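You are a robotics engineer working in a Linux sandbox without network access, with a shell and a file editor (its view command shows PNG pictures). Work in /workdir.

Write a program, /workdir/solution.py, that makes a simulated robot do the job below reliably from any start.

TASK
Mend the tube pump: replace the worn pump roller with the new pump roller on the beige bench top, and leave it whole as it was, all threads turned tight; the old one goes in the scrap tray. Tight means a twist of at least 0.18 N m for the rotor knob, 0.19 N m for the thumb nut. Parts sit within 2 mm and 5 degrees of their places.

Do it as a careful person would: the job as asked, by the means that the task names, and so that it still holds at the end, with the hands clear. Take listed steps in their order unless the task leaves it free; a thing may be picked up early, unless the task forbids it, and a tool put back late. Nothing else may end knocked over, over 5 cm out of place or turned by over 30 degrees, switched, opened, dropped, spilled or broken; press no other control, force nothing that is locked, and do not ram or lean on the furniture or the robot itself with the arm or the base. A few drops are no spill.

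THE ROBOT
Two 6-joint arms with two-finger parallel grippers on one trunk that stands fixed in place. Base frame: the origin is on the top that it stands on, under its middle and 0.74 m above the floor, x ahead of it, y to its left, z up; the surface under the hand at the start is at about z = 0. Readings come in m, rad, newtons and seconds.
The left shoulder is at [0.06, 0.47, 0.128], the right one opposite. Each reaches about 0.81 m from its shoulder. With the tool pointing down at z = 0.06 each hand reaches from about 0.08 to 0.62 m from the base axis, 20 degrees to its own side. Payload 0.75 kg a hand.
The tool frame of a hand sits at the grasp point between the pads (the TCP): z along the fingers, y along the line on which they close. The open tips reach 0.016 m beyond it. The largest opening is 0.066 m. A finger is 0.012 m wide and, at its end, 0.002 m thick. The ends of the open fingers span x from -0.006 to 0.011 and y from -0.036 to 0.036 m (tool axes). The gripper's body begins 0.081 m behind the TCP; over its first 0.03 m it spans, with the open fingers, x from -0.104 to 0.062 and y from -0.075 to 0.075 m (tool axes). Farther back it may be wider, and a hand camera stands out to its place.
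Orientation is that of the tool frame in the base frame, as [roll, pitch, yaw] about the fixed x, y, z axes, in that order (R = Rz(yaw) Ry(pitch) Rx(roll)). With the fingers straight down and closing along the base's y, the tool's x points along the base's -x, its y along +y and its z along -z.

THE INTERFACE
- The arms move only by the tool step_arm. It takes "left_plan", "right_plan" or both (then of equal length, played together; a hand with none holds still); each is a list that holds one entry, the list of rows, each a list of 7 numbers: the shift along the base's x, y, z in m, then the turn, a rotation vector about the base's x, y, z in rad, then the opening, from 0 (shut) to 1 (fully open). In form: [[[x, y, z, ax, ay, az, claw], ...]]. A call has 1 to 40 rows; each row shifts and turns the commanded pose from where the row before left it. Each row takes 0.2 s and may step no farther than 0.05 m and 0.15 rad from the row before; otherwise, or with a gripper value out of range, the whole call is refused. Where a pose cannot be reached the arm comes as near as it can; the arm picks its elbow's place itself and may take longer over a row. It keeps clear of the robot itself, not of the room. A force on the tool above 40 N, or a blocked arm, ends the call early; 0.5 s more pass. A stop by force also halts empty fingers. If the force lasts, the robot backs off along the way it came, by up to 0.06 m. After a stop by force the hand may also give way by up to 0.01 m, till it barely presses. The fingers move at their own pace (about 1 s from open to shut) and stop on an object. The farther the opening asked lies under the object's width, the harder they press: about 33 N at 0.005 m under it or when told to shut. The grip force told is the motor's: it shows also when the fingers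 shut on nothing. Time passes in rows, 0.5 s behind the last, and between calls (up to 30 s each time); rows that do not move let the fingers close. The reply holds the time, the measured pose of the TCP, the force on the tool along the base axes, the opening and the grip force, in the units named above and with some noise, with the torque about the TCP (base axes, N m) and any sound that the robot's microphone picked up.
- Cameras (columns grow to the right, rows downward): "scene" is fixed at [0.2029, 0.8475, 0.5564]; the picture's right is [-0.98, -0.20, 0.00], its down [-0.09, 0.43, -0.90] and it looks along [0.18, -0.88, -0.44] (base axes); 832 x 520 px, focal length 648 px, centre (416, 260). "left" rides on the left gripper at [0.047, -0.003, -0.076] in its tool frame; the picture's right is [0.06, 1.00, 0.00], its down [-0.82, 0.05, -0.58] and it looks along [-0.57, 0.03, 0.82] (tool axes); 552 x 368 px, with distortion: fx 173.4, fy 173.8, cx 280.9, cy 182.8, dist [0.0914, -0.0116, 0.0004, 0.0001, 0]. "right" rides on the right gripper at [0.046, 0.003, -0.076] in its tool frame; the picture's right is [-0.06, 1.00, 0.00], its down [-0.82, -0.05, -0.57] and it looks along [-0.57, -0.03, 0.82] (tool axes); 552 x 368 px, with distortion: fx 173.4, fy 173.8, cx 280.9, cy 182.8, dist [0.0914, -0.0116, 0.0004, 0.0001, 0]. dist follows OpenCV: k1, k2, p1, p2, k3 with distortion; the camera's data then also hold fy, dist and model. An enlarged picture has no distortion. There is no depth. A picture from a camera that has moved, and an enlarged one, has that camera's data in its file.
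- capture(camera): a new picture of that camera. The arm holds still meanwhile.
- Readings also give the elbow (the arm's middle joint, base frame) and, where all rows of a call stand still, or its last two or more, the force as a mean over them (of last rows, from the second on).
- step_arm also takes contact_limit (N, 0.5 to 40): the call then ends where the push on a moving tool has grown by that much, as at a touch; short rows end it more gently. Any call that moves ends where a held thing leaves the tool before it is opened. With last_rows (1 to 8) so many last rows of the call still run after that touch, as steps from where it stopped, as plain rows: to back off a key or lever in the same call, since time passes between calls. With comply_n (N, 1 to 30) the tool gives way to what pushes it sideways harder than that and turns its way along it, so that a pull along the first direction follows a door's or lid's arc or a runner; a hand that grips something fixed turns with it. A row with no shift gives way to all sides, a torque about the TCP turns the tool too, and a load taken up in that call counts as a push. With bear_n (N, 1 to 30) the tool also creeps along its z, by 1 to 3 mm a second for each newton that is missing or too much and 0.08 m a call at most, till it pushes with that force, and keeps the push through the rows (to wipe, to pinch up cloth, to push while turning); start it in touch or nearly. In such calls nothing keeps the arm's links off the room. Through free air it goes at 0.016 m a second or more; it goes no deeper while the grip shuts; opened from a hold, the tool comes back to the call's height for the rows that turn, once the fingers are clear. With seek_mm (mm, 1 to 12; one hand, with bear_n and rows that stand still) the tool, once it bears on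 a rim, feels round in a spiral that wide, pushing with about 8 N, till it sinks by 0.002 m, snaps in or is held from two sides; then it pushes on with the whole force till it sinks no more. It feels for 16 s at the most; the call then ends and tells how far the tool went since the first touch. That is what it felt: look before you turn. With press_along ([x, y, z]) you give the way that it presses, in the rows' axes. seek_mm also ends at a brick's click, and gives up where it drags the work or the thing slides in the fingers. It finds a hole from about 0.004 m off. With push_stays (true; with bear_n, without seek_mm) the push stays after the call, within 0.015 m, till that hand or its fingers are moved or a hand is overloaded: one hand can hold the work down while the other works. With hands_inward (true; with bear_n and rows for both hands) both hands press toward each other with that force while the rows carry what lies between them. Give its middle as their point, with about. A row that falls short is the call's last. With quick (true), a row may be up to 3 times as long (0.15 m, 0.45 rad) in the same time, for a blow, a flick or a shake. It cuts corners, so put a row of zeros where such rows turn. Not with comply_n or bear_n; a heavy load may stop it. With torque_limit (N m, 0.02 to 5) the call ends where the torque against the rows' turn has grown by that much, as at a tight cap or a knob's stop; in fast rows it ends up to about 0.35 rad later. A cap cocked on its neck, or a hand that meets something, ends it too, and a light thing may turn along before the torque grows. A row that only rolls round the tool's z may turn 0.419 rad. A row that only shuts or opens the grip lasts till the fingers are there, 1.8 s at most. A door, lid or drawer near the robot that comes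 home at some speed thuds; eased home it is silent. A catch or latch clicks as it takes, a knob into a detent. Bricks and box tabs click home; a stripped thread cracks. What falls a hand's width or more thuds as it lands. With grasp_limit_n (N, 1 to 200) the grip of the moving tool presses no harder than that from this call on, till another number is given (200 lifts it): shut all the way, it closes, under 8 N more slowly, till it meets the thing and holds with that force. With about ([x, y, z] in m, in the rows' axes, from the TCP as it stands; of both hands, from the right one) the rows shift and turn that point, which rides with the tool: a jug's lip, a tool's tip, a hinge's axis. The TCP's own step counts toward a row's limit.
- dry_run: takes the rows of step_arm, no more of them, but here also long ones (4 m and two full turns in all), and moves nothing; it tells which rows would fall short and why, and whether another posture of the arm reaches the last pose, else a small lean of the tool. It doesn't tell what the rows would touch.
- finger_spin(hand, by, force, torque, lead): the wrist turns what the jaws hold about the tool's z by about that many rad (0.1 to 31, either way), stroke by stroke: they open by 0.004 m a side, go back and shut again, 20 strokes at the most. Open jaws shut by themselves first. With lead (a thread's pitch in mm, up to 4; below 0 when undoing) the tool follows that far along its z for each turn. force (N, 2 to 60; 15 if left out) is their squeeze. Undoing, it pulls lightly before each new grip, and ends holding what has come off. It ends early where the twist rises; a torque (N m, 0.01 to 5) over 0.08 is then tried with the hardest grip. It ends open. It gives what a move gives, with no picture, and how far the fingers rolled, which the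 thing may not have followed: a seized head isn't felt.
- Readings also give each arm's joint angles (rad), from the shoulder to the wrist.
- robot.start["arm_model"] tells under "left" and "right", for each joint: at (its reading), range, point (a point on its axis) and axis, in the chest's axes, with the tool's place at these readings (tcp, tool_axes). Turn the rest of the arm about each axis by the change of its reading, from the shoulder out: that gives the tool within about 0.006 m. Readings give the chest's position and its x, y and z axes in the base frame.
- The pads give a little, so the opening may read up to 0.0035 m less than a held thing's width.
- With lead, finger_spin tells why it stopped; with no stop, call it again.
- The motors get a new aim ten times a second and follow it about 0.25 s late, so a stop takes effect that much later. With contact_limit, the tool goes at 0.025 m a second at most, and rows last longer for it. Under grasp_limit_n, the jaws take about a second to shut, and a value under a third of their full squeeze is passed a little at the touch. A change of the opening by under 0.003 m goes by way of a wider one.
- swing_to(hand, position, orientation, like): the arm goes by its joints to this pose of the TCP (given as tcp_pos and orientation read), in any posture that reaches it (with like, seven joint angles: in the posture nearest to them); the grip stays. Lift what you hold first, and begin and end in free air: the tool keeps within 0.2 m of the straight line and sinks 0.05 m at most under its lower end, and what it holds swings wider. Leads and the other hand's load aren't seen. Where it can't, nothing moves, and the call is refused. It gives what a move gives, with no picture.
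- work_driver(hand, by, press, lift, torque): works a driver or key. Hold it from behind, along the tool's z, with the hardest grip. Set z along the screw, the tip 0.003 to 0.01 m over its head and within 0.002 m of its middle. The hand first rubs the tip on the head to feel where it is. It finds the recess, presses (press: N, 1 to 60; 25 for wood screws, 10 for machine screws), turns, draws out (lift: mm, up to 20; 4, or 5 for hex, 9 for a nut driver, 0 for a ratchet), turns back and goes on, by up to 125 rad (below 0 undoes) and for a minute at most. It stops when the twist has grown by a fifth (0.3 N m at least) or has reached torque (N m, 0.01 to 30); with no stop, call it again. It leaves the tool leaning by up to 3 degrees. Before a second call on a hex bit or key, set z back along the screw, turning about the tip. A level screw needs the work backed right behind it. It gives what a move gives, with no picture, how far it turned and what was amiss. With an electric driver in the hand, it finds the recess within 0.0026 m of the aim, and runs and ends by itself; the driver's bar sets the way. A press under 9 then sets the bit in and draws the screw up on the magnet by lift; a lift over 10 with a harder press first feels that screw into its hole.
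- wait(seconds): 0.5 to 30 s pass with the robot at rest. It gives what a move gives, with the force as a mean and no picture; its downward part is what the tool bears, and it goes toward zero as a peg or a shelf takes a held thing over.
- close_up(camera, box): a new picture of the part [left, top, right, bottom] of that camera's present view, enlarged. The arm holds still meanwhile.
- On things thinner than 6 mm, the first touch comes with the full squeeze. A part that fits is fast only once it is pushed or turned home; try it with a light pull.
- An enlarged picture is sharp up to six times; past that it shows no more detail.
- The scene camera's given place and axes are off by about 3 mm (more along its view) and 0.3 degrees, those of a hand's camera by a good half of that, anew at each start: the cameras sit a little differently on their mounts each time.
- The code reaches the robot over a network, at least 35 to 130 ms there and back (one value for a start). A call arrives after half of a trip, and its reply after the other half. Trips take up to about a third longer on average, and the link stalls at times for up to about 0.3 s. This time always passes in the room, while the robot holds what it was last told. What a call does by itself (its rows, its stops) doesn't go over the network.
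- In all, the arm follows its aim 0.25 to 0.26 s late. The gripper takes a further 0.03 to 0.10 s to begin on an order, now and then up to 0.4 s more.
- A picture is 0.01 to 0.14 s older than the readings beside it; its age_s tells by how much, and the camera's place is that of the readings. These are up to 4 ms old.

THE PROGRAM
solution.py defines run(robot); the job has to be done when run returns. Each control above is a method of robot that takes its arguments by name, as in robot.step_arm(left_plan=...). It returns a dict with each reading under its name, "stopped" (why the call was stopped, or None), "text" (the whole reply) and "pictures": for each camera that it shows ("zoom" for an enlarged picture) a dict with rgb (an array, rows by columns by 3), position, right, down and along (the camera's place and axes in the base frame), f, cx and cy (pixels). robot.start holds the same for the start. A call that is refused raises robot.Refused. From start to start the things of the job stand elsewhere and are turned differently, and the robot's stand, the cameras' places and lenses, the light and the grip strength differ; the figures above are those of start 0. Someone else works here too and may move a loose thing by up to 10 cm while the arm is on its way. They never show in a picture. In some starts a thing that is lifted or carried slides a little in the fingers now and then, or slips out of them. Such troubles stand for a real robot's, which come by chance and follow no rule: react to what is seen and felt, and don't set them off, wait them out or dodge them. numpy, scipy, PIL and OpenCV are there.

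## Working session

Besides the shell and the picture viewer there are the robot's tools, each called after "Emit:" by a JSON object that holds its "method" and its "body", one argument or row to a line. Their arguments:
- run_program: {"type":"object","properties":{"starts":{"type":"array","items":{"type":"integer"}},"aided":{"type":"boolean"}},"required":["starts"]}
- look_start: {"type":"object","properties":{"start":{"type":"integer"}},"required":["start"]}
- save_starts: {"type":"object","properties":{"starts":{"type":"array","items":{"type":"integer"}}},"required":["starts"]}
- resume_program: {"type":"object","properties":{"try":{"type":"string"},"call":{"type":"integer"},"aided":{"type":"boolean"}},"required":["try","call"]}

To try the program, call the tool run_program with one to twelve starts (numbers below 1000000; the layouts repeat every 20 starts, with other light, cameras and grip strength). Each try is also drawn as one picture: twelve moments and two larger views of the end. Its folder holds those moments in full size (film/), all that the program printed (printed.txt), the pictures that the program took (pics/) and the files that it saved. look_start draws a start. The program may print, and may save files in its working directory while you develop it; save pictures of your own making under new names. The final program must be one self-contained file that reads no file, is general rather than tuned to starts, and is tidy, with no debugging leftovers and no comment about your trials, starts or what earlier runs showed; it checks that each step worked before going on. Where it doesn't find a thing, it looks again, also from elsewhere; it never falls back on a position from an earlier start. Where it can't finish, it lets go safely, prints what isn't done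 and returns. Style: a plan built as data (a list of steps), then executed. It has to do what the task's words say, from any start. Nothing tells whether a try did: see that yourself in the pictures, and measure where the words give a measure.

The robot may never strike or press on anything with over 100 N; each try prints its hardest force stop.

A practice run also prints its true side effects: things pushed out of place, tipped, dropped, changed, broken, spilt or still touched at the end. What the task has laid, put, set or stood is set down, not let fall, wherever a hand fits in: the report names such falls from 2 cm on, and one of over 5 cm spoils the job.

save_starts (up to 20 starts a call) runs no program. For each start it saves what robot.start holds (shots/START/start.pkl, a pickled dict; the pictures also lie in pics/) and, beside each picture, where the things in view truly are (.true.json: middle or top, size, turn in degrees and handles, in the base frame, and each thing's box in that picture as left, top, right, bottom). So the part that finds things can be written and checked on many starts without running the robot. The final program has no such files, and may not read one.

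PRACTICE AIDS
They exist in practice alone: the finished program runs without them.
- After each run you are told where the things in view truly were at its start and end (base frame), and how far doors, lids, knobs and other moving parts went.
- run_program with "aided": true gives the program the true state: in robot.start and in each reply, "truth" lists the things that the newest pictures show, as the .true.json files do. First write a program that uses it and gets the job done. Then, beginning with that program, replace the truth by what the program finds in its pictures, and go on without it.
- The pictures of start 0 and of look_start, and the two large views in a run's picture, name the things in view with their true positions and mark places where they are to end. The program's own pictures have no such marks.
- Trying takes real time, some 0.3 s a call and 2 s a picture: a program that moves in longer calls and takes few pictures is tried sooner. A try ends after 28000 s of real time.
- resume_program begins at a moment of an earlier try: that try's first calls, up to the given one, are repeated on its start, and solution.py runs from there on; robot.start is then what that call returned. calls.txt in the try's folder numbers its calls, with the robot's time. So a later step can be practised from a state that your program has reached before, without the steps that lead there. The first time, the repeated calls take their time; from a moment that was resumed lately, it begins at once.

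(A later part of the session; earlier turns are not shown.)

```bash
cd /workdir; cat dev/p6_job.py
```

```text
# ---------------------------------------------------------------- the job

LOOKOUT = 0.32        # a height above all that stands on the bench
HOME = 0.0028         # a part that rests lower than this above its seat is taken to be on it
TIGHT = 0.33          # the twist to be read, of which the joint's friction takes up to 0.1 N m
AIMS = [(0, 0), (0, 0), (0.001, 0), (-0.001, 0), (0, 0.001), (0, -0.001)]

# Tipping the guard over, with x along the way that it goes and the origin under its middle: where the fingertips
# start, the middle of their arc, and how far on the guard will lie once it is on its foot.
OFF_ITS_HEAD = (0.037, 0, 0.034), (0.026, 0, 0), 0.096
OFF_ITS_SIDE = (-0.026, 0, 0.055), (0.022, 0, -0.012), 0.072


class Job:
    """What is known of the bench and the parts, and the steps that change it."""

    def __init__(self, robot):
        readings = dict(robot.start)
        self.arms = [Arm(robot, readings, side) for side in ("right", "left")]
        self.pump = self.tray = self.room = self.holder = None
        self.rounds, self.rng = 0, np.random.default_rng(0)
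        front, left, right = (upright(x, y, 0.076) for x, y in PINS)
        self.parts = {part.name: part for part in (
            Part("left nut", NUT, upright(-0.05, 0, 0.112)), Part("right nut", NUT, upright(0.05, 0, 0.112)),
            Part("guard", GUARD, upright(0, 0, 0.107)), Part("knob", KNOB, upright(0, 0, 0.112)),
            Part("disc", DISC, upright(0, 0, 0.099)), Part("worn roller", WORN_ROLLER, front),
            Part("left roller", ROLLER, left), Part("right roller", ROLLER, right),
            Part("new roller", ROLLER, front, "lost", np.eye(4)))}

    # -- looking round

    def look_round(self):
        """Calibrate both arms, find the pump, the tray and the loose parts, and map the bench."""
        self.rounds += 1
        shots = [(arm, shot) for arm in self.arms for shot in self.survey(arm)]
        found = [(match, fit) for match, fits in (find_pump(arm.develop(shot)) for arm, shot in shots) for fit in fits]
        self.calibrate_at(max(found, key=lambda option: option[0] * option[1].count)[1].pose)
        views = [arm.develop(shot) for arm, shot in shots]
        match, self.tray = max(map(find_tray, views), key=lambda option: option[0])
        if match < 0.5:
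            raise Trouble("the scrap tray was not found")
        bare = np.any([bare_bench(view) for view in views], axis=0)
        for part in self.parts.values():
            if part.place not in ("seat", "tray"):
                self.find(part, views)
        self.map_bench(bare)

    def survey(self, arm):
        """Shots of the bench from above; each round takes them from other places."""
        self.make_way_for(arm)
        arm.claw = 1.0
        arm.travel(at_height(arm.pose, LOOKOUT), arm.home)
        if not arm.trued:
            arm.calibrate_mount()
        shots, side = [], (0.24, 0.18, 0.13)[self.rounds % 3]
        for x in (0.38, 0.28, 0.18, 0.08):
            arm.travel(pointing_down((x, arm.sign * side, LOOKOUT)))
            shots.append(arm.shoot())
        arm.calibrate_colours(shots)
        return shots

    def calibrate_at(self, pump):
        """Look at the pump from close by with both arms, for its place and their joint offsets."""
        looks, pump = [], upright(*pump[:2, 3], 0, heading(pump))
        for arm in self.arms[::-1]:
            self.make_way_for(arm)
            for x, y, z, yaw in ((0.07, -0.04, 0.22, 0), (0.06, -0.03, 0.2, 0.4)):
                tool = pointing_down(apply(pump, (-arm.sign * x, y, z)), heading(pump) + np.pi / 2 + arm.sign * yaw)
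                arm.travel(at_height(tool, arm.pose[2, 3]), tool)
                view = arm.look(apply(pump, PLATE), 35)
                looks.append((arm, view, sorted(find_pump(view)[1], key=lambda fit: -fit.pose[:, 0] @ pump[:, 0])))
        way_round = np.argmax(np.sum([[fit.count for fit in fits] for *_, fits in looks], axis=0))
        looks = [(arm, view, fits[way_round]) for arm, view, fits in looks]
        if min(fit.count for *_, fit in looks) < 100:
            raise Trouble("the pump was not found")
        self.pump = calibrate_joints(looks)

    def candidates(self, part, views):
        """Points at which the views show something like the part, those with most sightings first."""
        places = []
        for view in views:
            view.hide(apply(self.pump, PUMP_HULL), 3)
            places += blobs(view, part.kind)
        taken = [(np.zeros(3), 0.07)] + [(arm.shoulder, 0.12) for arm in self.arms]
        taken += [(other.kind.middle(other.pose), 0.02) for other in self.parts.values()
                  if other.place in ("bench", "tray") and other is not part]
        places = np.reshape([place for place in places if abs(place[1]) < 0.56
                             and all(norm((place - middle)[:2]) > radius for middle, radius in taken)], (-1, 3))
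        found = []
        while len(places):
            near = norm(places[:, None] - places, axis=-1) < 0.025
            group = near[np.argmax(near.sum(1) - 10 * norm(places[:, :2] - part.pose[:2, 3], axis=1))]
            found.append(np.median(places[group], axis=0))
            places = places[~group]
        return found

    def find(self, part, views):
        """Look from above at each place where the part may be, then search round them, and last of all try its seat."""
        last, places = part.pose, self.candidates(part, views)[:3]
        known = [last[:3, 3], self.pump[:3, 3]] * bool(last[:2, 3].any())
        for place in places + known[:1]:
            arm = self.nearest_arm(place, part.kind)
            way = (place - arm.shoulder)[:2]
            arm.travel(at_height(arm.pose, LOOKOUT), pointing_down((*place[:2] - way / 4, LOOKOUT), bearing(way)))
            guess = upright(*place[:2], self.ground(place), heading(last))
            if self.sight(arm, part, guess, 0.03, 0.7):
                return
        part.place, searched = "lost", []
        for place in known + places[:2]:
            if all(norm((place - other)[:2]) > 0.06 for other in searched):
                searched.append(place)
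                if self.search(part, place):
                    return
        if norm(between(last, self.pump @ part.seat)[0][:2]) < 0.06:
            part.place, part.proud = "seat", part.kind.stroke * part.kind.threaded
            _, arm, grip = self.best_grip(part)
            self.hover(arm, self.pose_of(part) @ grip)
            self.is_home(arm, part)

    def nearest_arm(self, place, kind):
        """The arm nearest to a place of those that can see a kind of part, with the other out of its way."""
        arm = min(self.arms, key=lambda arm: (arm.blind_to(kind), norm((place - arm.shoulder)[:2])))
        self.make_way_for(arm)
        return arm

    def views_of(self, place, kind):
        """Views of a place from four sides, their cameras set right by the pump where it shows."""
        views = []
        for yaw in (1.3, 0.45, -0.45, -1.3):
            tool = upright(*place[:2], 0, yaw) @ pointing_down((-0.07, 0, LOOKOUT))
            arm = self.nearest_arm(tool[:3, 3], kind)
            arm.travel(at_height(arm.pose, LOOKOUT), tool)
            view = arm.look(apply(upright(*place[:2]), drum(0.115, 0.02, 0.13)), 0)
            fit = fit_pump(view, self.pump)
            if fit.count > 60:
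                view.camera = self.pump @ inv(fit.pose) @ view.camera
            views.append(view)
        return views

    def search(self, part, place):
        """Whether the part is found near a place, lying anyhow and on anything; if so, its pose is noted."""
        kind, steps, heights = part.kind, np.arange(-0.12, 0.12, CELL), np.arange(CELL, 0.19, CELL)
        points = np.stack(np.meshgrid(place[0] + steps, place[1] + steps, heights), -1).reshape(-1, 3)
        rivals = [other.kind.middle(self.pose_of(other)) for other in self.parts.values()
                  if other is not part and other.place != "lost" and other.kind.colour is kind.colour]
        views = self.views_of(place, kind)
        pose = kind.search(views, points, self.obstacles(part), np.reshape(rivals, (-1, 3)), self.rng)
        if pose is not None:
            part.place, part.pose = "astray", pose
            shift = between(self.pump @ part.seat, pose)[0]
            if kind.threaded and norm(shift[:2]) < 0.004 and shift[2] < kind.stroke + 0.004 and tilt(pose) < 0.2:
                part.place, part.proud = "seat", shift[2]
        return pose is not None

    def sight(self, arm, part, guess, margin, enough=0.55):
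        """Whether enough of the part's outline is seen on the bench near a guess; if so, its pose is noted.

        A hand that is blind to it goes by what is known already.
        """
        kind, view = part.kind, arm.look(part.kind.bounds(guess, margin))
        fits = [kind.fit_resting(view, guess)]
        if fits[0].share < 0.85:
            fits += [kind.fit_resting(view, pose) for place in self.candidates(part, [copy.deepcopy(view)])[:2]
                     for pose in kind.guesses(view, place, self.ground(place), heading(guess))]
        fit = max(fits, key=lambda fit: fit.share + 0.05 * (fit is fits[0]) + 0.05 * (tilt(fit.pose) < FALLEN))
        if fit.share > enough:
            part.place, part.pose = "bench", fit.pose
            if kind.holes:
                part.kind = DISC_BY_RIM if part.fallen else DISC
        return fit.share > enough or arm.blind_to(kind)

    def in_tray(self, point):
        return outside(point, self.tray, TRAY_HALF) < 0

    def ground(self, point):
        return TRAY_FLOOR * self.in_tray(point)

    def map_bench(self, bare):
        """For each cell of the bench, the distance to the nearest thing that is not part of the job."""
        free = cv2.morphologyEx(bare.astype(np.uint8), cv2.MORPH_OPEN, np.ones((3, 3)))
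        for pose, half, radius, _ in self.obstacles():
            free |= outside(CELLS, pose, half) < radius + 0.016
        free |= self.in_tray(CELLS)
        clear, covered = (cv2.distanceTransform(mask, cv2.DIST_L2, 5) for mask in (free, 1 - free))
        self.room = CELL * (clear - covered)

    def room_at(self, points):
        return sample(self.room, (points[:, 1::-1] - CELLS[0, 0, ::-1]) / CELL)

    def pose_of(self, part):
        if part.place == "seat":
            return shifted(self.pump @ part.seat, UP * np.clip(part.proud, 0, part.kind.stroke))
        return part.pose

    def obstacles(self, ignore=None):
        """The things of the job as upright prisms: pose, half sides, radius of the corners, top."""
        prisms = [(self.pump @ frame((x, y, 0)), half, radius, top) for x, y, half, radius, top in PUMP_PRISMS]
        for axis, side in ((0, -1), (0, 1), (1, -1), (1, 1)):
            wall = np.eye(2)[axis] * TRAY_HALF
            prisms.append((self.tray @ upright(*side * wall), TRAY_HALF - wall, 0.002, TRAY_RIM))
        for part in self.parts.values():
            if part is not ignore and part.untidy:
                middle, points = part.kind.middle(part.pose), part.kind.bounds(part.pose)
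                prisms.append((frame(middle), (0, 0), norm((points - middle)[:, :2], axis=1).max(), points[:, 2].max()))
            elif part is not ignore and part.place in ("seat", "bench"):
                pose = self.pose_of(part)
                prisms += [(pose, (x, y), radius, pose[2, 3] + top) for x, y, radius, top in part.kind.prisms]
        return prisms

    def refit_pump(self, arm):
        """See where the pump stands, as this arm reckons from its present posture. Returns the view.

        A picture lags behind the readings, so a large change is looked at again when the arm has come to rest.
        """
        for _ in range(2):
            view = arm.look(apply(self.pump, PLATE))
            if self.holder and self.holder[1].kind is not GUARD:
                view.hide(self.holder[1].kind.bounds(view.tool @ self.holder[1].pose))
            fit = fit_pump(view, self.pump)
            if fit.count < 70:
                raise Trouble("the pump is not where it was")
            change, self.pump = norm(between(self.pump, fit.pose)[0]), fit.pose
            if change < 0.002:
                break
            arm.nudge((0, 0, 0))
        return view

    def refit_held(self, arm, part):
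        """See whether the part has moved in the fingers."""
        self.check_grip(arm, part)
        view = arm.look(part.kind.bounds(arm.pose @ part.pose, 0.006))
        fit = part.kind.fit_held(view, view.tool @ part.pose)
        if fit.share > 0.35:
            part.pose = inv(view.tool) @ fit.pose

    def check_grip(self, arm, part):
        if not -0.006 < arm.gap - part.kind.width < 0.002:
            if part.untidy:
                arm.dead_ends.append(arm.pose)
            raise Trouble(f"the {part.name} is not between the fingers")

    def clutter_at(self, arm, part, spot, is_ground):
        """The cells round a spot that don't look like its ground, as seen past the held part."""
        view = arm.look(part.kind.bounds(spot, 0.03))
        view.hide(part.kind.bounds(view.tool @ part.pose, 0.003))
        colours, seen = from_above(view, self.ground(spot[:2, 3]))
        return CELLS[seen & ~is_ground(colours) & (norm(CELLS - spot[:2, 3], axis=-1) < part.kind.radius + 0.016)]

    def is_home(self, arm, part):
        """Whether the part is seen where it should be on the pump; if it is not seen at all, it counts as lost."""
        view, kind = self.refit_pump(arm), part.kind
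        fit = Fit([view], kind.edges, self.pose_of(part), [0.002, 0.002, 0.004, 0.01, 0.01, 0], (8, 5, 3, 2))
        shift = between(self.pose_of(part), fit.pose)[0]
        if fit.share < 0.25:
            part.place, part.pose = "lost", self.pump @ part.seat
        elif norm(shift) > 0.004:
            part.proud += shift[2]
        return fit.share >= 0.25 and norm(shift) <= 0.004

    # -- choosing and going

    def strain(self, arm, tool, part, lift, margin):
        """How awkward a pose of the hand is: near things, leant, or at the end of the arm's reach."""
        stretch = arm.stretch(shifted(tool, UP * lift))
        if stretch > REACH + (0.02 if part.kind.threaded and tool[2, 3] > 0.1 else 0.002) or tool[2, 2] > -0.5:
            return np.inf
        joints = arm.solve(arm.within_reach(tool) if stretch > REACH else tool)
        if joints is None or joints[2] > 2.47 or joints[4] < 0.5 or abs(joints[5]) > FULL_STROKE:
            return np.inf
        hand = hand_points(part.kind.width + part.kind.play)
        points, forearm = apply(tool, hand), np.linspace(arm.shoulder, apply(tool, (0, 0, -WRIST)), 30)
        gaps = list(clearances(points, self.obstacles(part)).min(1))
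        gaps.append(np.min(np.where(hand[:, 2] > -0.03, 0.01 + 5 * points[:, 2], 2 * points[:, 2] - 0.015)))
        gaps.append(min(norm(points[:, :2], axis=1).min() - 0.05, norm(forearm[:, :2], axis=1).min() - 0.09))
        clash = (min(*gaps, 0) / 0.003) ** 2
< truncated lines 277-500 >
...me} does not come off")

    def pick(self, part, goal=None):
        """Take the part from its seat or from the bench. Returns the arm that holds it."""
        arm, tool = self.approach(part, goal)
        if part.place == "seat" and part.kind.threaded:
            held = self.unscrew(arm, part)
            self.close_on(arm, part, 25)
        else:
            arm.settle(tool, part.kind.pad, slack_z=0.0022, slack_yaw=0.02)
            self.close_on(arm, part, 25)
            held = inv(arm.pose) @ self.pose_of(part)
            if part.place == "astray" and not self.comes_up(arm):
                raise Trouble(f"the {part.name} is caught")
        part.place, part.pose = "hand", shifted(held, (0, -apply(held, (0, 0, part.kind.hold))[1], 0))
        self.holder = (arm, part)
        arm.travel(shifted(arm.pose, UP * (part.kind.stroke + 0.014)), pace=0.006)
        self.refit_held(arm, part)
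        return arm

    def ways_over(self, part):
        """The ways to tip the overturned guard over a long edge: their strain, the arm, and the path of its tool."""
        on_head = tilt(part.pose) > 2.6
        start, pivot, landing = OFF_ITS_HEAD if on_head else OFF_ITS_SIDE
        arc = [apply(frame(pivot, (0, angle, 0)), np.subtract(start, pivot)) for angle in np.linspace(0, 0.96, 9)]
        for way in (part.pose[:, 1], -part.pose[:, 1]) if on_head else (-part.pose[:, 2],):
            base = upright(*GUARD.middle(part.pose)[:2], 0, bearing(way))
            cells = CELLS[outside(CELLS, base @ upright(landing, 0), (0.04, 0.062)) < 0.01]
            taken = depth(np.insert(cells, 2, 0.002, axis=1), self.obstacles(part)) > 0
            cramped = 30 * np.mean(taken | (self.room_at(cells) < 0)) if len(cells) else np.inf
            for yaw in (0, np.pi):
                path = [base @ pointing_down(point, yaw) @ frame((-0.003, 0, -0.016)) for point in arc]
                for arm in self.arms:
                    yield cramped + sum(self.strain(arm, tool, part, 0.02, 0.01) for tool in path[::8]), arm, path

    def roll_over(self, part):
        """Tip the guard with the shut fingers from its head on to its side, or from there on to its foot."""
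        strain, arm, path = min(self.ways_over(part), key=lambda option: option[0])
        if strain > 60:
            raise Trouble(f"there is no room to turn the {part.name} over")
        before, arm.claw = part.pose, 1.0
        self.hover(arm, path[0])
        if not self.sight(arm, part, before, 0.012):
            raise Trouble(f"the {part.name} is not where it was")
        if norm(between(before, part.pose)[0]) > 0.003:
            raise Moved()
        arm.set_gap(0, grasp_limit_n=8)
        self.descend(arm, part, path[0], 0.025)
        arm.settle(shifted(path[0], UP * 0.025), FINGERTIPS, 0.002, 0.005)
        arm.travel(*path, pace=0.01, contact_limit=18)
        arm.rise(0.08)
        arm.claw, part.pose = 1.0, upright(*path[-1][:2, 3], 0, heading(part.pose))
        self.find(part, [])

    def stand_up(self, part):
        """Take a fallen or stray part, and set it down on the bench on its foot, or at least nearer to upright."""
        if part.kind.two_ended:
            lying, strain = part.pose, self.best_grip(part)[0]
            part.pose = lying @ frame(UP * part.kind.height, (0, np.pi, 0))
            if self.best_grip(part)[0] > strain:
                part.pose = lying
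        self.park(self.pick(part), part)

    def fetch(self, part, goal):
        """Pick the part, upright, for a goal; where one arm can't do both, by way of a spot that both arms reach."""
        for _ in range(9):
            with contextlib.suppress(Moved):
                if part.kind is GUARD and part.fallen and tilt(part.pose) > np.pi / 2:
                    self.roll_over(part)
                elif part.untidy:
                    self.stand_up(part)
                elif part.place != "lost" and self.best_grip(part, goal)[0] > 12:
                    self.park(self.pick(part), part, shared=True)
                else:
                    return self.pick(part, goal)
        raise Trouble(f"the {part.name} does not stay on its foot")

    def lower(self, arm, part, goal, entry=np.inf):
        """Step down until the held part rests, steering it while above `entry`. Returns its height above the goal."""
        foot, owed, free = part.pose[:3, 3], 0.0, 1.0
        for _ in range(40):
            self.check_grip(arm, part)
            now = arm.pose @ part.pose
            height = now[2, 3] - goal[2, 3]
            if arm.force[2] > free + 4.5 and owed > 0.001 or owed > 0.018 or height < -0.008:
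                break
            if owed < 0.001:
                free = np.clip(arm.force[2], 1.0, free + 1)
            step = 0.004 if 0.008 < height < entry - 0.003 else 0.002
            if height < entry:
                arm.nudge(-UP * step)
            else:
                arm.nudge(*arm.correction_step(shifted(goal, UP * (height - step)) @ inv(part.pose), foot))
            owed = max(0.0, owed + step + (arm.pose @ part.pose)[2, 3] - now[2, 3])
        return height

    def let_go(self, arm, part, place):
        self.holder = None
        part.place, part.pose = place, arm.pose @ part.pose
        part.proud *= part.kind.threaded
        if arm.force[2] > 4:
            arm.nudge(UP * 0.004)
        arm.set_gap(part.kind.width + (part.kind.play if place == "seat" else 0.02))
        self.withdraw(arm, part)

    def withdraw(self, arm, part):
        arm.travel(shifted(arm.pose, UP * (part.kind.height - part.kind.hold + 0.04)), pace=0.01)

    def tip_over(self, arm, part):
        """Lead a part that stands on its rim over toward its foot, as it swivels between the pads."""
        hinge = np.cross((arm.pose @ part.pose)[:3, 2], UP)
        hinge /= norm(hinge)
        middle = part.kind.middle(arm.pose @ part.pose)
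        rim = frame(middle - UP * part.kind.radius)
        arc = [apply(rim @ frame(turn=hinge * angle), UP * part.kind.radius) for angle in np.linspace(0, 1.1, 12)]
        arm.set_gap(0, grasp_limit_n=8)
        arm.play([row for step in np.diff(arc, axis=0) for row in arm.rows(step, -0.025 * hinge)])
        return upright(*(middle + np.cross(hinge, UP) * part.kind.radius)[:2])

    def set_down(self, arm, part, spot):
        """Lower the held part until it rests at a spot, let go, and see that it stands there."""
        arm.travel(shifted(spot, UP * 0.04) @ inv(part.pose))
        self.refit_held(arm, part)
        above = shifted(spot, UP * 0.01) @ inv(part.pose)
        arm.travel(above, pace=0.012)
        arm.settle(above, part.pose[:3, 3], 0.002, 0.005)
        self.lower(arm, part, spot)
        shift, turn = between(spot, arm.pose @ part.pose)
        rest = shifted(swivelled(spot, turn[2]), shift * (1, 1, 0))
        if part.kind is DISC_BY_RIM and abs(spot[2, 2]) < 0.5:
            rest = self.tip_over(arm, part)
        self.let_go(arm, part, "bench")
        if not self.sight(arm, part, rest, 0.012):
            part.place = "lost"
            raise Trouble(f"the {part.name} does not stand where it was set down")

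    def park(self, arm, part, shared=False):
        """Set the held part down on the bench, at a spot that is seen to be free."""
        for _ in range(4):
            spot = self.parking_spot(arm, part, shared)
            self.hover(arm, spot @ inv(part.pose))
            clutter = self.clutter_at(arm, part, spot, is_beige)
            if len(clutter) < 8:
                return self.set_down(arm, part, spot)
            self.room = np.minimum(self.room, norm(CELLS - clutter.mean(0), axis=-1) - 0.02).astype(np.float32)
        raise Trouble(f"there is no free spot for the {part.name}")

    def touch_down(self, arm, part, goal):
        """Lower the held part on to its pins, anew if it lands off its mark. Returns its height above the goal."""
        stroke = part.kind.stroke
        for attempt in range(3):
            arm.settle(shifted(goal, UP * (stroke + 0.005)) @ inv(part.pose), part.pose[:3, 3], 0.0004, 0.003, 0.015)
            height = self.lower(arm, part, goal, stroke)
            if attempt == 2 or height < stroke - 0.003 or norm(between(arm.pose @ part.pose, goal)[0][:2]) < 0.0013:
                break
            arm.rise(0.007)
        if not part.kind.threaded and HOME < height < stroke - 0.003:
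            arm.rock()
            height = self.lower(arm, part, goal)
        return height

    def insert(self, arm, part):
        """Put the held part on its pins, or turn it on to its thread; after a miss, aim a little aside."""
        kind = part.kind
        seat = part.seat if kind.period else inv(self.pump) @ self.easiest_turn(arm, part, self.pump @ part.seat)[0]
        self.hover(arm, self.pump @ seat @ inv(part.pose))
        for aim in AIMS:
            if kind.threaded:
                arm.roll_to(-FULL_STROKE)
                seat = part.seat @ upright(0, 0, 0, heading(inv(self.pump) @ arm.pose @ part.pose))
            self.refit_pump(arm)
            self.refit_held(arm, part)
            above = shifted(self.pump @ seat, UP * (kind.stroke + 0.012))
            arm.settle(above @ inv(part.pose), part.pose[:3, 3], 0.002, 0.005)
            self.refit_pump(arm)
            self.refit_held(arm, part)
            if kind.threaded and (np.pi - tilt(part.pose) > 0.12 or norm(part.pose[:2, 3]) > 0.004):
                raise Trouble(f"the {part.name} sits askew in the fingers")
            height = self.touch_down(arm, part, self.pump @ upright(*aim) @ seat)
            if kind.threaded:
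                part.proud = kind.stroke
                self.close_on(arm, part, 11)
                self.turn(arm, part, FULL_STROKE - arm.wound)
                if not self.comes_up(arm):
                    return
            elif height < HOME:
                return
            arm.rise(kind.stroke + 0.018 - height)
        raise Trouble(f"the {part.name} does not go on")

    def nip_up(self, arm, part):
        """Turn a part that has met its seat on in small steps. False if the twist does not come."""
        self.regrip(arm, part, 0.0, 33)
        twists = [0.0, 0.0]
        for _ in range(24):
            self.turn(arm, part, 0.05)
            twists.append(arm.twist)
            if np.mean(twists[-3:]) > TIGHT:
                return True
        return False

    def free_hands(self):
        """After a trouble: let go of what is fast, and set down what is still held."""
        if self.holder:
            arm, part = self.holder
            if arm.gap < part.kind.width - 0.006:
                self.holder, part.place, part.dropped = None, "lost", True
                part.pose = upright(*arm.pose[:2, 3], 0, heading(arm.pose @ part.pose))
            elif self.comes_up(arm):
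                self.park(arm, part)
            else:
                self.let_go(arm, part, "seat")
        for arm in self.arms:
            if arm.claw == 0:
                arm.set_gap(max(arm.gap + 0.013, 0.029))
            arm.travel(at_height(arm.pose, LOOKOUT), pace=0.015)

    # -- the steps of the plan

    def take_off(self, name):
        """Take a part off the pump and set it down on the bench."""
        part = self.parts[name]
        if part.place != "bench":
            self.park(self.pick(part), part)

    def scrap(self, name):
        """Set a part down in the scrap tray."""
        part, floor = self.parts[name], shifted(self.tray, UP * TRAY_FLOOR)
        if part.dropped or part.place != "bench" or not self.in_tray(part.pose[:2, 3]):
            part.dropped = False
            arm = self.fetch(part, floor)
            spot = self.easiest_turn(arm, part, floor)[0]
            self.hover(arm, spot @ inv(part.pose))
            if len(self.clutter_at(arm, part, spot, is_red)) > 12:
                raise Trouble("the scrap tray is not where it was")
            self.set_down(arm, part, spot)
        part.place = "tray"

    def put_on(self, name):
        """Put a part on its seat; a threaded one only so far that its thread holds."""
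        part = self.parts[name]
        arm = self.fetch(part, self.pump @ part.seat)
        self.insert(arm, part)
        self.let_go(arm, part, "seat")
        if not self.is_home(arm, part):
            raise Trouble(f"the {part.name} is not in its place")

    def tighten(self, name):
        """Turn a part down its thread until it is tight, and see that it sits on its seat."""
        part = self.parts[name]
        if part.place != "seat":
            self.put_on(name)
        arm, _ = self.approach(part)
        for _ in range(12):
            self.regrip(arm, part, -FULL_STROKE, 11)
            pace = 0.41 if part.proud > 2.2 * PITCH else 0.2
            seated = not self.turn(arm, part, FULL_STROKE - arm.wound, pace=pace, torque_limit=0.09)
            if seated and self.nip_up(arm, part):
                arm.set_gap(part.kind.width + part.kind.play)
                self.withdraw(arm, part)
                part.proud = 0.0
                if self.is_home(arm, part):
                    return
                break
        raise Trouble(f"the {part.name} does not get tight on its seat")

    def stand_clear(self):
        """Take both hands up and away from the work."""
        for arm in self.arms:
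            arm.travel(at_height(arm.pose, LOOKOUT), arm.home)


# ---------------------------------------------------------------- the plan

PLAN = [
    ("look_round",),
    ("take_off", "left nut"),
    ("take_off", "right nut"),
    ("take_off", "guard"),
    ("take_off", "knob"),
    ("take_off", "disc"),
    ("scrap", "worn roller"),
    ("put_on", "new roller"),
    ("put_on", "disc"),
    ("put_on", "knob"),
    ("tighten", "knob"),
    ("put_on", "guard"),
    ("put_on", "left nut"),
    ("tighten", "left nut"),
    ("put_on", "right nut"),
    ("tighten", "right nut"),
    ("stand_clear",),
]
TRIES = 6


def succeeds(robot, *actions):
    """Carry out these actions; False, with a word on why, at the first that does not work."""
    try:
        for action, *arguments in actions:
            action(*arguments)
    except (Trouble, robot.Refused, ValueError, cv2.error) as trouble:
        print(f"Trouble: {trouble}")
        return False
    return True


def execute(robot, job, plan):
    """Carry out each step; after a trouble, free the hands, look round anew and try the step again."""
    for index, (verb, *names) in enumerate(plan):
        step = (getattr(job, verb), *names)
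        again = [(job.free_hands,), step] if verb == "look_round" else [(job.free_hands,), (job.look_round,), step]
        if not (succeeds(robot, step) or any(succeeds(robot, *again) for _ in range(TRIES - 1))):
            succeeds(robot, (job.free_hands,), (job.stand_clear,))
            print("Not done:", "; ".join(" ".join(left).replace("_", " ") for left in plan[index:]))
            return
    print("The pump is mended.")


def run(robot):
    execute(robot, Job(robot), PLAN)
```

```bash
cd /workdir; sed -n 275,502p dev/p6_job.py
```

```text
        gaps.append(min(norm(points[:, :2], axis=1).min() - 0.05, norm(forearm[:, :2], axis=1).min() - 0.09))
        clash = (min(*gaps, 0) / 0.003) ** 2
        gaps.append(np.min(self.room_at(points) + np.maximum(points[:, 2] - 0.03, 0) / 3))
        crowding = np.sum(np.maximum(1 - np.array(gaps) / margin, 0) ** 2)
        ways = [between(tool, end) for end in arm.dead_ends]
        tried = 2 * sum(norm(shift[:2]) < 0.04 and norm(turn) < 0.5 for shift, turn in ways)
        lean = 6 * min(1 + tool[2, 2], 0.1) + 8 * tool[2, 1] ** 2
        wrist = 3 * max(0.9 - joints[4], 0) ** 2 + 0.01 * joints[5] ** 2
        reach = 0.2 * stretch + 0.6 * (max(stretch - 0.55, 0) / 0.05) ** 2
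        return clash + crowding + tried + lean + wrist + reach

    def strains(self, arm, part, pose, grips):
        """The strain of each grip on the part at this pose. On the pump, the camera is best at the front."""
        tools = [pose @ grip for grip in grips]
        if pose[2, 3] < 0.05:
            return np.array([self.strain(arm, tool, part, 0.01, 0.02) for tool in tools])
        lift = max(part.kind.stroke + 0.005 - (pose[2, 3] - part.seat[2, 3]), 0.005)
        return np.array([self.strain(arm, tool, part, lift, 0.005)
                         + 0.15 * (1 - np.sin(facing(tool) - heading(self.pump))) for tool in tools])

    def best_grip(self, part, goal=None):
        """The strain, the arm and the grip that suit the part where it is and where it is to go."""
        leans = (0,) if part.kind.threaded and not part.untidy else (0, 0.25, -0.25)
        if part.fallen:
            leans = np.outer((1, -1), tilt(part.pose) - np.array([0, 0.3, 0.45, 0.65, 0.71, 0.77, 0.84])).ravel()
        options = []
        for arm in self.arms:
            for lean in leans:
                grips = [part.kind.grip(yaw, lean) for yaw in YAWS]
                strains = self.strains(arm, part, self.pose_of(part), grips)
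                if part.fallen:
                    rest = next(self.free_places(arm, part)) @ part.kind.rest(inv(grips[0]))
                    strains += self.turned_strains(arm, part, rest, grips[0]).min() + 2.5 * tilt(rest)
                elif goal is not None:
                    there = self.strains(arm, part, goal, grips)
                    strains += there if part.kind.period else there.min()
                options.append((strains.min() + 3 * arm.blind_to(part.kind), arm, grips[strains.argmin()]))
        return min(options, key=lambda option: option[0])

    def turned_strains(self, arm, part, pose, grip):
        """The strain of a grip on the part at this pose, for each of its turns about the vertical."""
        return self.strains(arm, part, pose, [inv(pose) @ swivelled(pose, yaw) @ grip for yaw in YAWS])

    def easiest_turn(self, arm, part, goal):
        """The goal of a held part, turned as suits the hand best, and the strain of that.

        Where it is to lie, there must also be room for the leaning hand that then stands it up.
        """
        strains = self.turned_strains(arm, part, goal, inv(part.pose))
        if tilt(goal) > FALLEN:
            tool = pointing_down(apply(goal, UP * part.kind.hold) + UP * 0.015, bearing(goal[:, 2]), -0.7)
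            strains += np.min([self.turned_strains(one, part, goal, inv(goal) @ tool) for one in self.arms], axis=0)
        return swivelled(goal, YAWS[strains.argmin()]), strains.min()

    def free_places(self, arm, part, shared=False):
        """The best places on free bench near the pump for this arm or, if shared, for both.

        The way from the part's seat had better not lead over other things.
        """
        cells = CELLS[::2, ::2].reshape(-1, 2)
        things = [outside(cells, pose, half) - radius for pose, half, radius, _ in self.obstacles(part)]
        bounds = [outside(cells, self.tray, TRAY_HALF), norm(cells, axis=1) - 0.1, 0.48 - abs(cells[:, 1])]
        room = np.min([self.room_at(cells), *things, *bounds], axis=0)
        out = np.max([norm(cells - one.shoulder[:2], axis=1) for one in (self.arms if shared else [arm])], axis=0)
        way = np.linspace((self.pump @ part.seat)[:2, 3], cells, 12)
        beside = [outside(way, self.tray, TRAY_HALF)]
        beside += [norm(way - other.pose[:2, 3], axis=-1) - other.kind.radius
                   for other in self.parts.values() if other.place == "bench" and other is not part]
        merit = np.minimum(room - part.kind.radius, 0.06) - 0.15 * norm(cells - self.pump[:2, 3], axis=1)
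        merit -= 0.6 * np.clip(part.kind.radius + 0.01 - np.min(beside, axis=(0, 1)), 0, 0.04)
        merit -= np.maximum(out - 0.53, 0) * 5 if shared else 0.3 * np.maximum(abs(out - 0.34) - 0.08, 0)
        for _ in range(8):
            cell = cells[merit.argmax()]
            yield upright(*cell)
            merit[norm(cells - cell, axis=1) < 0.04] = -1

    def parking_spot(self, arm, part, shared):
        """A pose on free bench that the arm can bring the held part to."""
        options = []
        for place in self.free_places(arm, part, shared):
            options.append(self.easiest_turn(arm, part, place @ part.kind.rest(part.pose)))
            if options[-1][1] < 1.5:
                break
        spot, strain = min(options, key=lambda option: option[1])
        if strain > 8:
            raise Trouble(f"there is no room for the {part.name}")
        return spot

    def make_way_for(self, arm):
        for other in self.arms:
            if other is not arm and norm(between(other.pose, other.home)[0]) > 0.04:
                other.travel(at_height(other.pose, LOOKOUT), other.home)

    def hover(self, arm, tool):
        """Go up, across and to rest above a pose, with the fingers and their load clear of the pump."""
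        self.make_way_for(arm)
        here, hang = arm.pose, 0.016
        if self.holder:
            load = self.holder[1].kind.bounds(self.holder[1].pose)
            hang = max(hang, *(-np.min(load @ pose[2, :3]) for pose in (here, tool)))
        level = max(top for *_, top in self.obstacles()) + hang + 0.02
        leaning = max(here[2, 2], tool[2, 2]) > -0.9
        room = self.room_at(np.linspace(here[:3, 3], tool[:3, 3], 20)).min() - 0.12 * leaning
        crossing = np.clip(0.28 - 3 * room, level, LOOKOUT)
        arm.travel(at_height(here, max(crossing, here[2, 3])), at_height(tool, crossing), at_height(tool, level))
        arm.anchor()

    # -- handling

    def descend(self, arm, part, tool, height, pace=0.03):
        """Go to this height above a grip; where the part is not in its usual place, ready to stop at a touch."""
        arm.travel(shifted(tool, UP * height), pace=pace, **({"contact_limit": 18} if part.untidy else {}))

    def close_in(self, arm, part, grip):
        """Go to just above a stray part, and correct its pose by what is seen of it from there."""
        self.descend(arm, part, part.pose @ grip, part.kind.height - part.kind.hold + 0.03)
        fit = part.kind.fit_resting(arm.look(part.kind.bounds(part.pose, 0.012)), part.pose)
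        if fit.share > 0.4 and norm(between(part.pose, fit.pose)[0]) < 0.008:
            part.pose = fit.pose

    def home_in(self, arm, part, grip):
        """Sight a loose part, then again from just above it, until it is seen to stay where it is.

        The leaning hand that comes for a fallen part sees it only from close by.
        """
        for attempt in range(int(part.fallen), 5):
            before = part.pose
            if attempt:
                self.descend(arm, part, before @ grip, part.kind.height - part.kind.hold + 0.03)
            if not self.sight(arm, part, before, 0.012):
                break
            shift, turn = between(before, part.pose)
            if norm(shift) > 0.02 or norm(turn) > FALLEN:
                raise Moved()
            if attempt and norm(shift) < 0.003:
                return
        arm.dead_ends.append(part.pose @ grip)
        raise Trouble(f"the {part.name} is not where it was")

    def true_up(self, arm, part):
        """Correct the camera's place on the hand, so that a seated part is seen to stand still as the wrist rolls."""
        turns, places = [], []
        for wound in (-2.1, 0, 2.1):
            arm.roll_to(wound)
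            turns.append(self.refit_pump(arm).tool[:2, :2])
            places.append(apply(self.pose_of(part), UP * part.kind.hold)[:2])
        turns, places = np.vstack(turns - np.mean(turns, 0)), np.ravel(places - np.mean(places, 0))
        error = np.linalg.lstsq(turns, places, rcond=None)[0]
        if norm(error) < 0.004:
            arm.mount, arm.trued = shifted(arm.mount, (*-error, 0)), True

    def approach(self, part, goal=None):
        """Bring the open fingers round the part. Returns the arm and the pose at which it grips."""
        kind, on_pump = part.kind, part.place == "seat"
        strain, arm, grip = self.best_grip(part, goal) if part.place != "lost" else (np.inf, None, None)
        if strain > 20:
            raise Trouble(f"the {part.name} was not found within reach")
        self.make_way_for(arm)
        arm.claw = min(1.0, (kind.width + (0.02 if part.place == "bench" else kind.play)) / WIDEST)
        self.hover(arm, self.pose_of(part) @ grip)
        if on_pump and kind.threaded and not arm.trued:
            self.true_up(arm, part)
            arm.travel(at_height(self.pose_of(part) @ grip, arm.pose[2, 3]))
        if on_pump:
            self.refit_pump(arm)
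        elif part.place == "astray":
            self.close_in(arm, part, grip)
        else:
            self.home_in(arm, part, grip)
        tool, above = self.pose_of(part) @ grip, kind.height - kind.hold + 0.02 - kind.pad[2]
        self.descend(arm, part, tool, above)
        arm.settle(shifted(tool, UP * above), kind.pad, 0.002, 0.005)
        self.descend(arm, part, tool, 0.003, pace=0.01)
        return arm, tool

    def close_on(self, arm, part, force):
        arm.set_gap(0, grasp_limit_n=force)
        self.check_grip(arm, part)

    def centre(self, arm, part, slack, slack_z):
        """Bring the open fingers back to the middle of a threaded part."""
        pose = self.pose_of(part)
        tool = pose @ part.kind.grip(facing(inv(pose) @ arm.pose))
        miss = between(arm.pose, tool)[0]
        if norm(miss[:2]) < 0.012:
            miss = arm.settle(tool, part.kind.pad, slack, slack_z, tries=9)
        if norm(miss[:2]) > slack + 0.002 or abs(miss[2]) > 2 * slack_z:
            raise Trouble(f"the hand has strayed from the {part.name}")

    def regrip(self, arm, part, wound, force):
        """Let go of a threaded part, see whether the pump has moved, wind the wrist and take hold again."""
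        if arm.gap < part.kind.width + part.kind.play / 2:
            arm.set_gap(part.kind.width + part.kind.play)
        self.refit_pump(arm)
        self.centre(arm, part, 0.002, 0.006)
        arm.roll_to(wound)
        self.centre(arm, part, 0.0009, 0.004)
        self.close_on(arm, part, force)

    def turn(self, arm, part, angle, **options):
        """Turn the gripped part on its thread. False if that was cut short."""
        start = arm.wound
        through = arm.roll(angle, rise=-angle * PITCH / (2 * np.pi), **options)
        part.proud -= (arm.wound - start) * PITCH / (2 * np.pi)
        return through

    def comes_up(self, arm):
        """Whether a light pull lifts what the hand holds; if not, the pull is taken back."""
        start, pulled = arm.pose[2, 3], 0.0
        while pulled < 0.024 and arm.force[2] > -6:
            arm.nudge(UP * 0.002)
            pulled += 0.002
            if arm.pose[2, 3] > start + 0.003:
                return True
        arm.nudge(-UP * min(pulled, 0.006))
        return False

    def unscrew(self, arm, part):
        """Turn the part off its thread stroke by stroke; a light pull tells when it is free."""
        for _ in range(12):
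            self.regrip(arm, part, FULL_STROKE, 11 if part.proud > PITCH / 2 else 25)
            self.turn(arm, part, -FULL_STROKE - arm.wound)
            held = inv(arm.pose) @ self.pose_of(part)
            if part.proud > part.kind.stroke - 2 * PITCH and self.comes_up(arm):
                return held
        raise Trouble(f"the {part.name} does not come off")

    def pick(self, part, goal=None):
```

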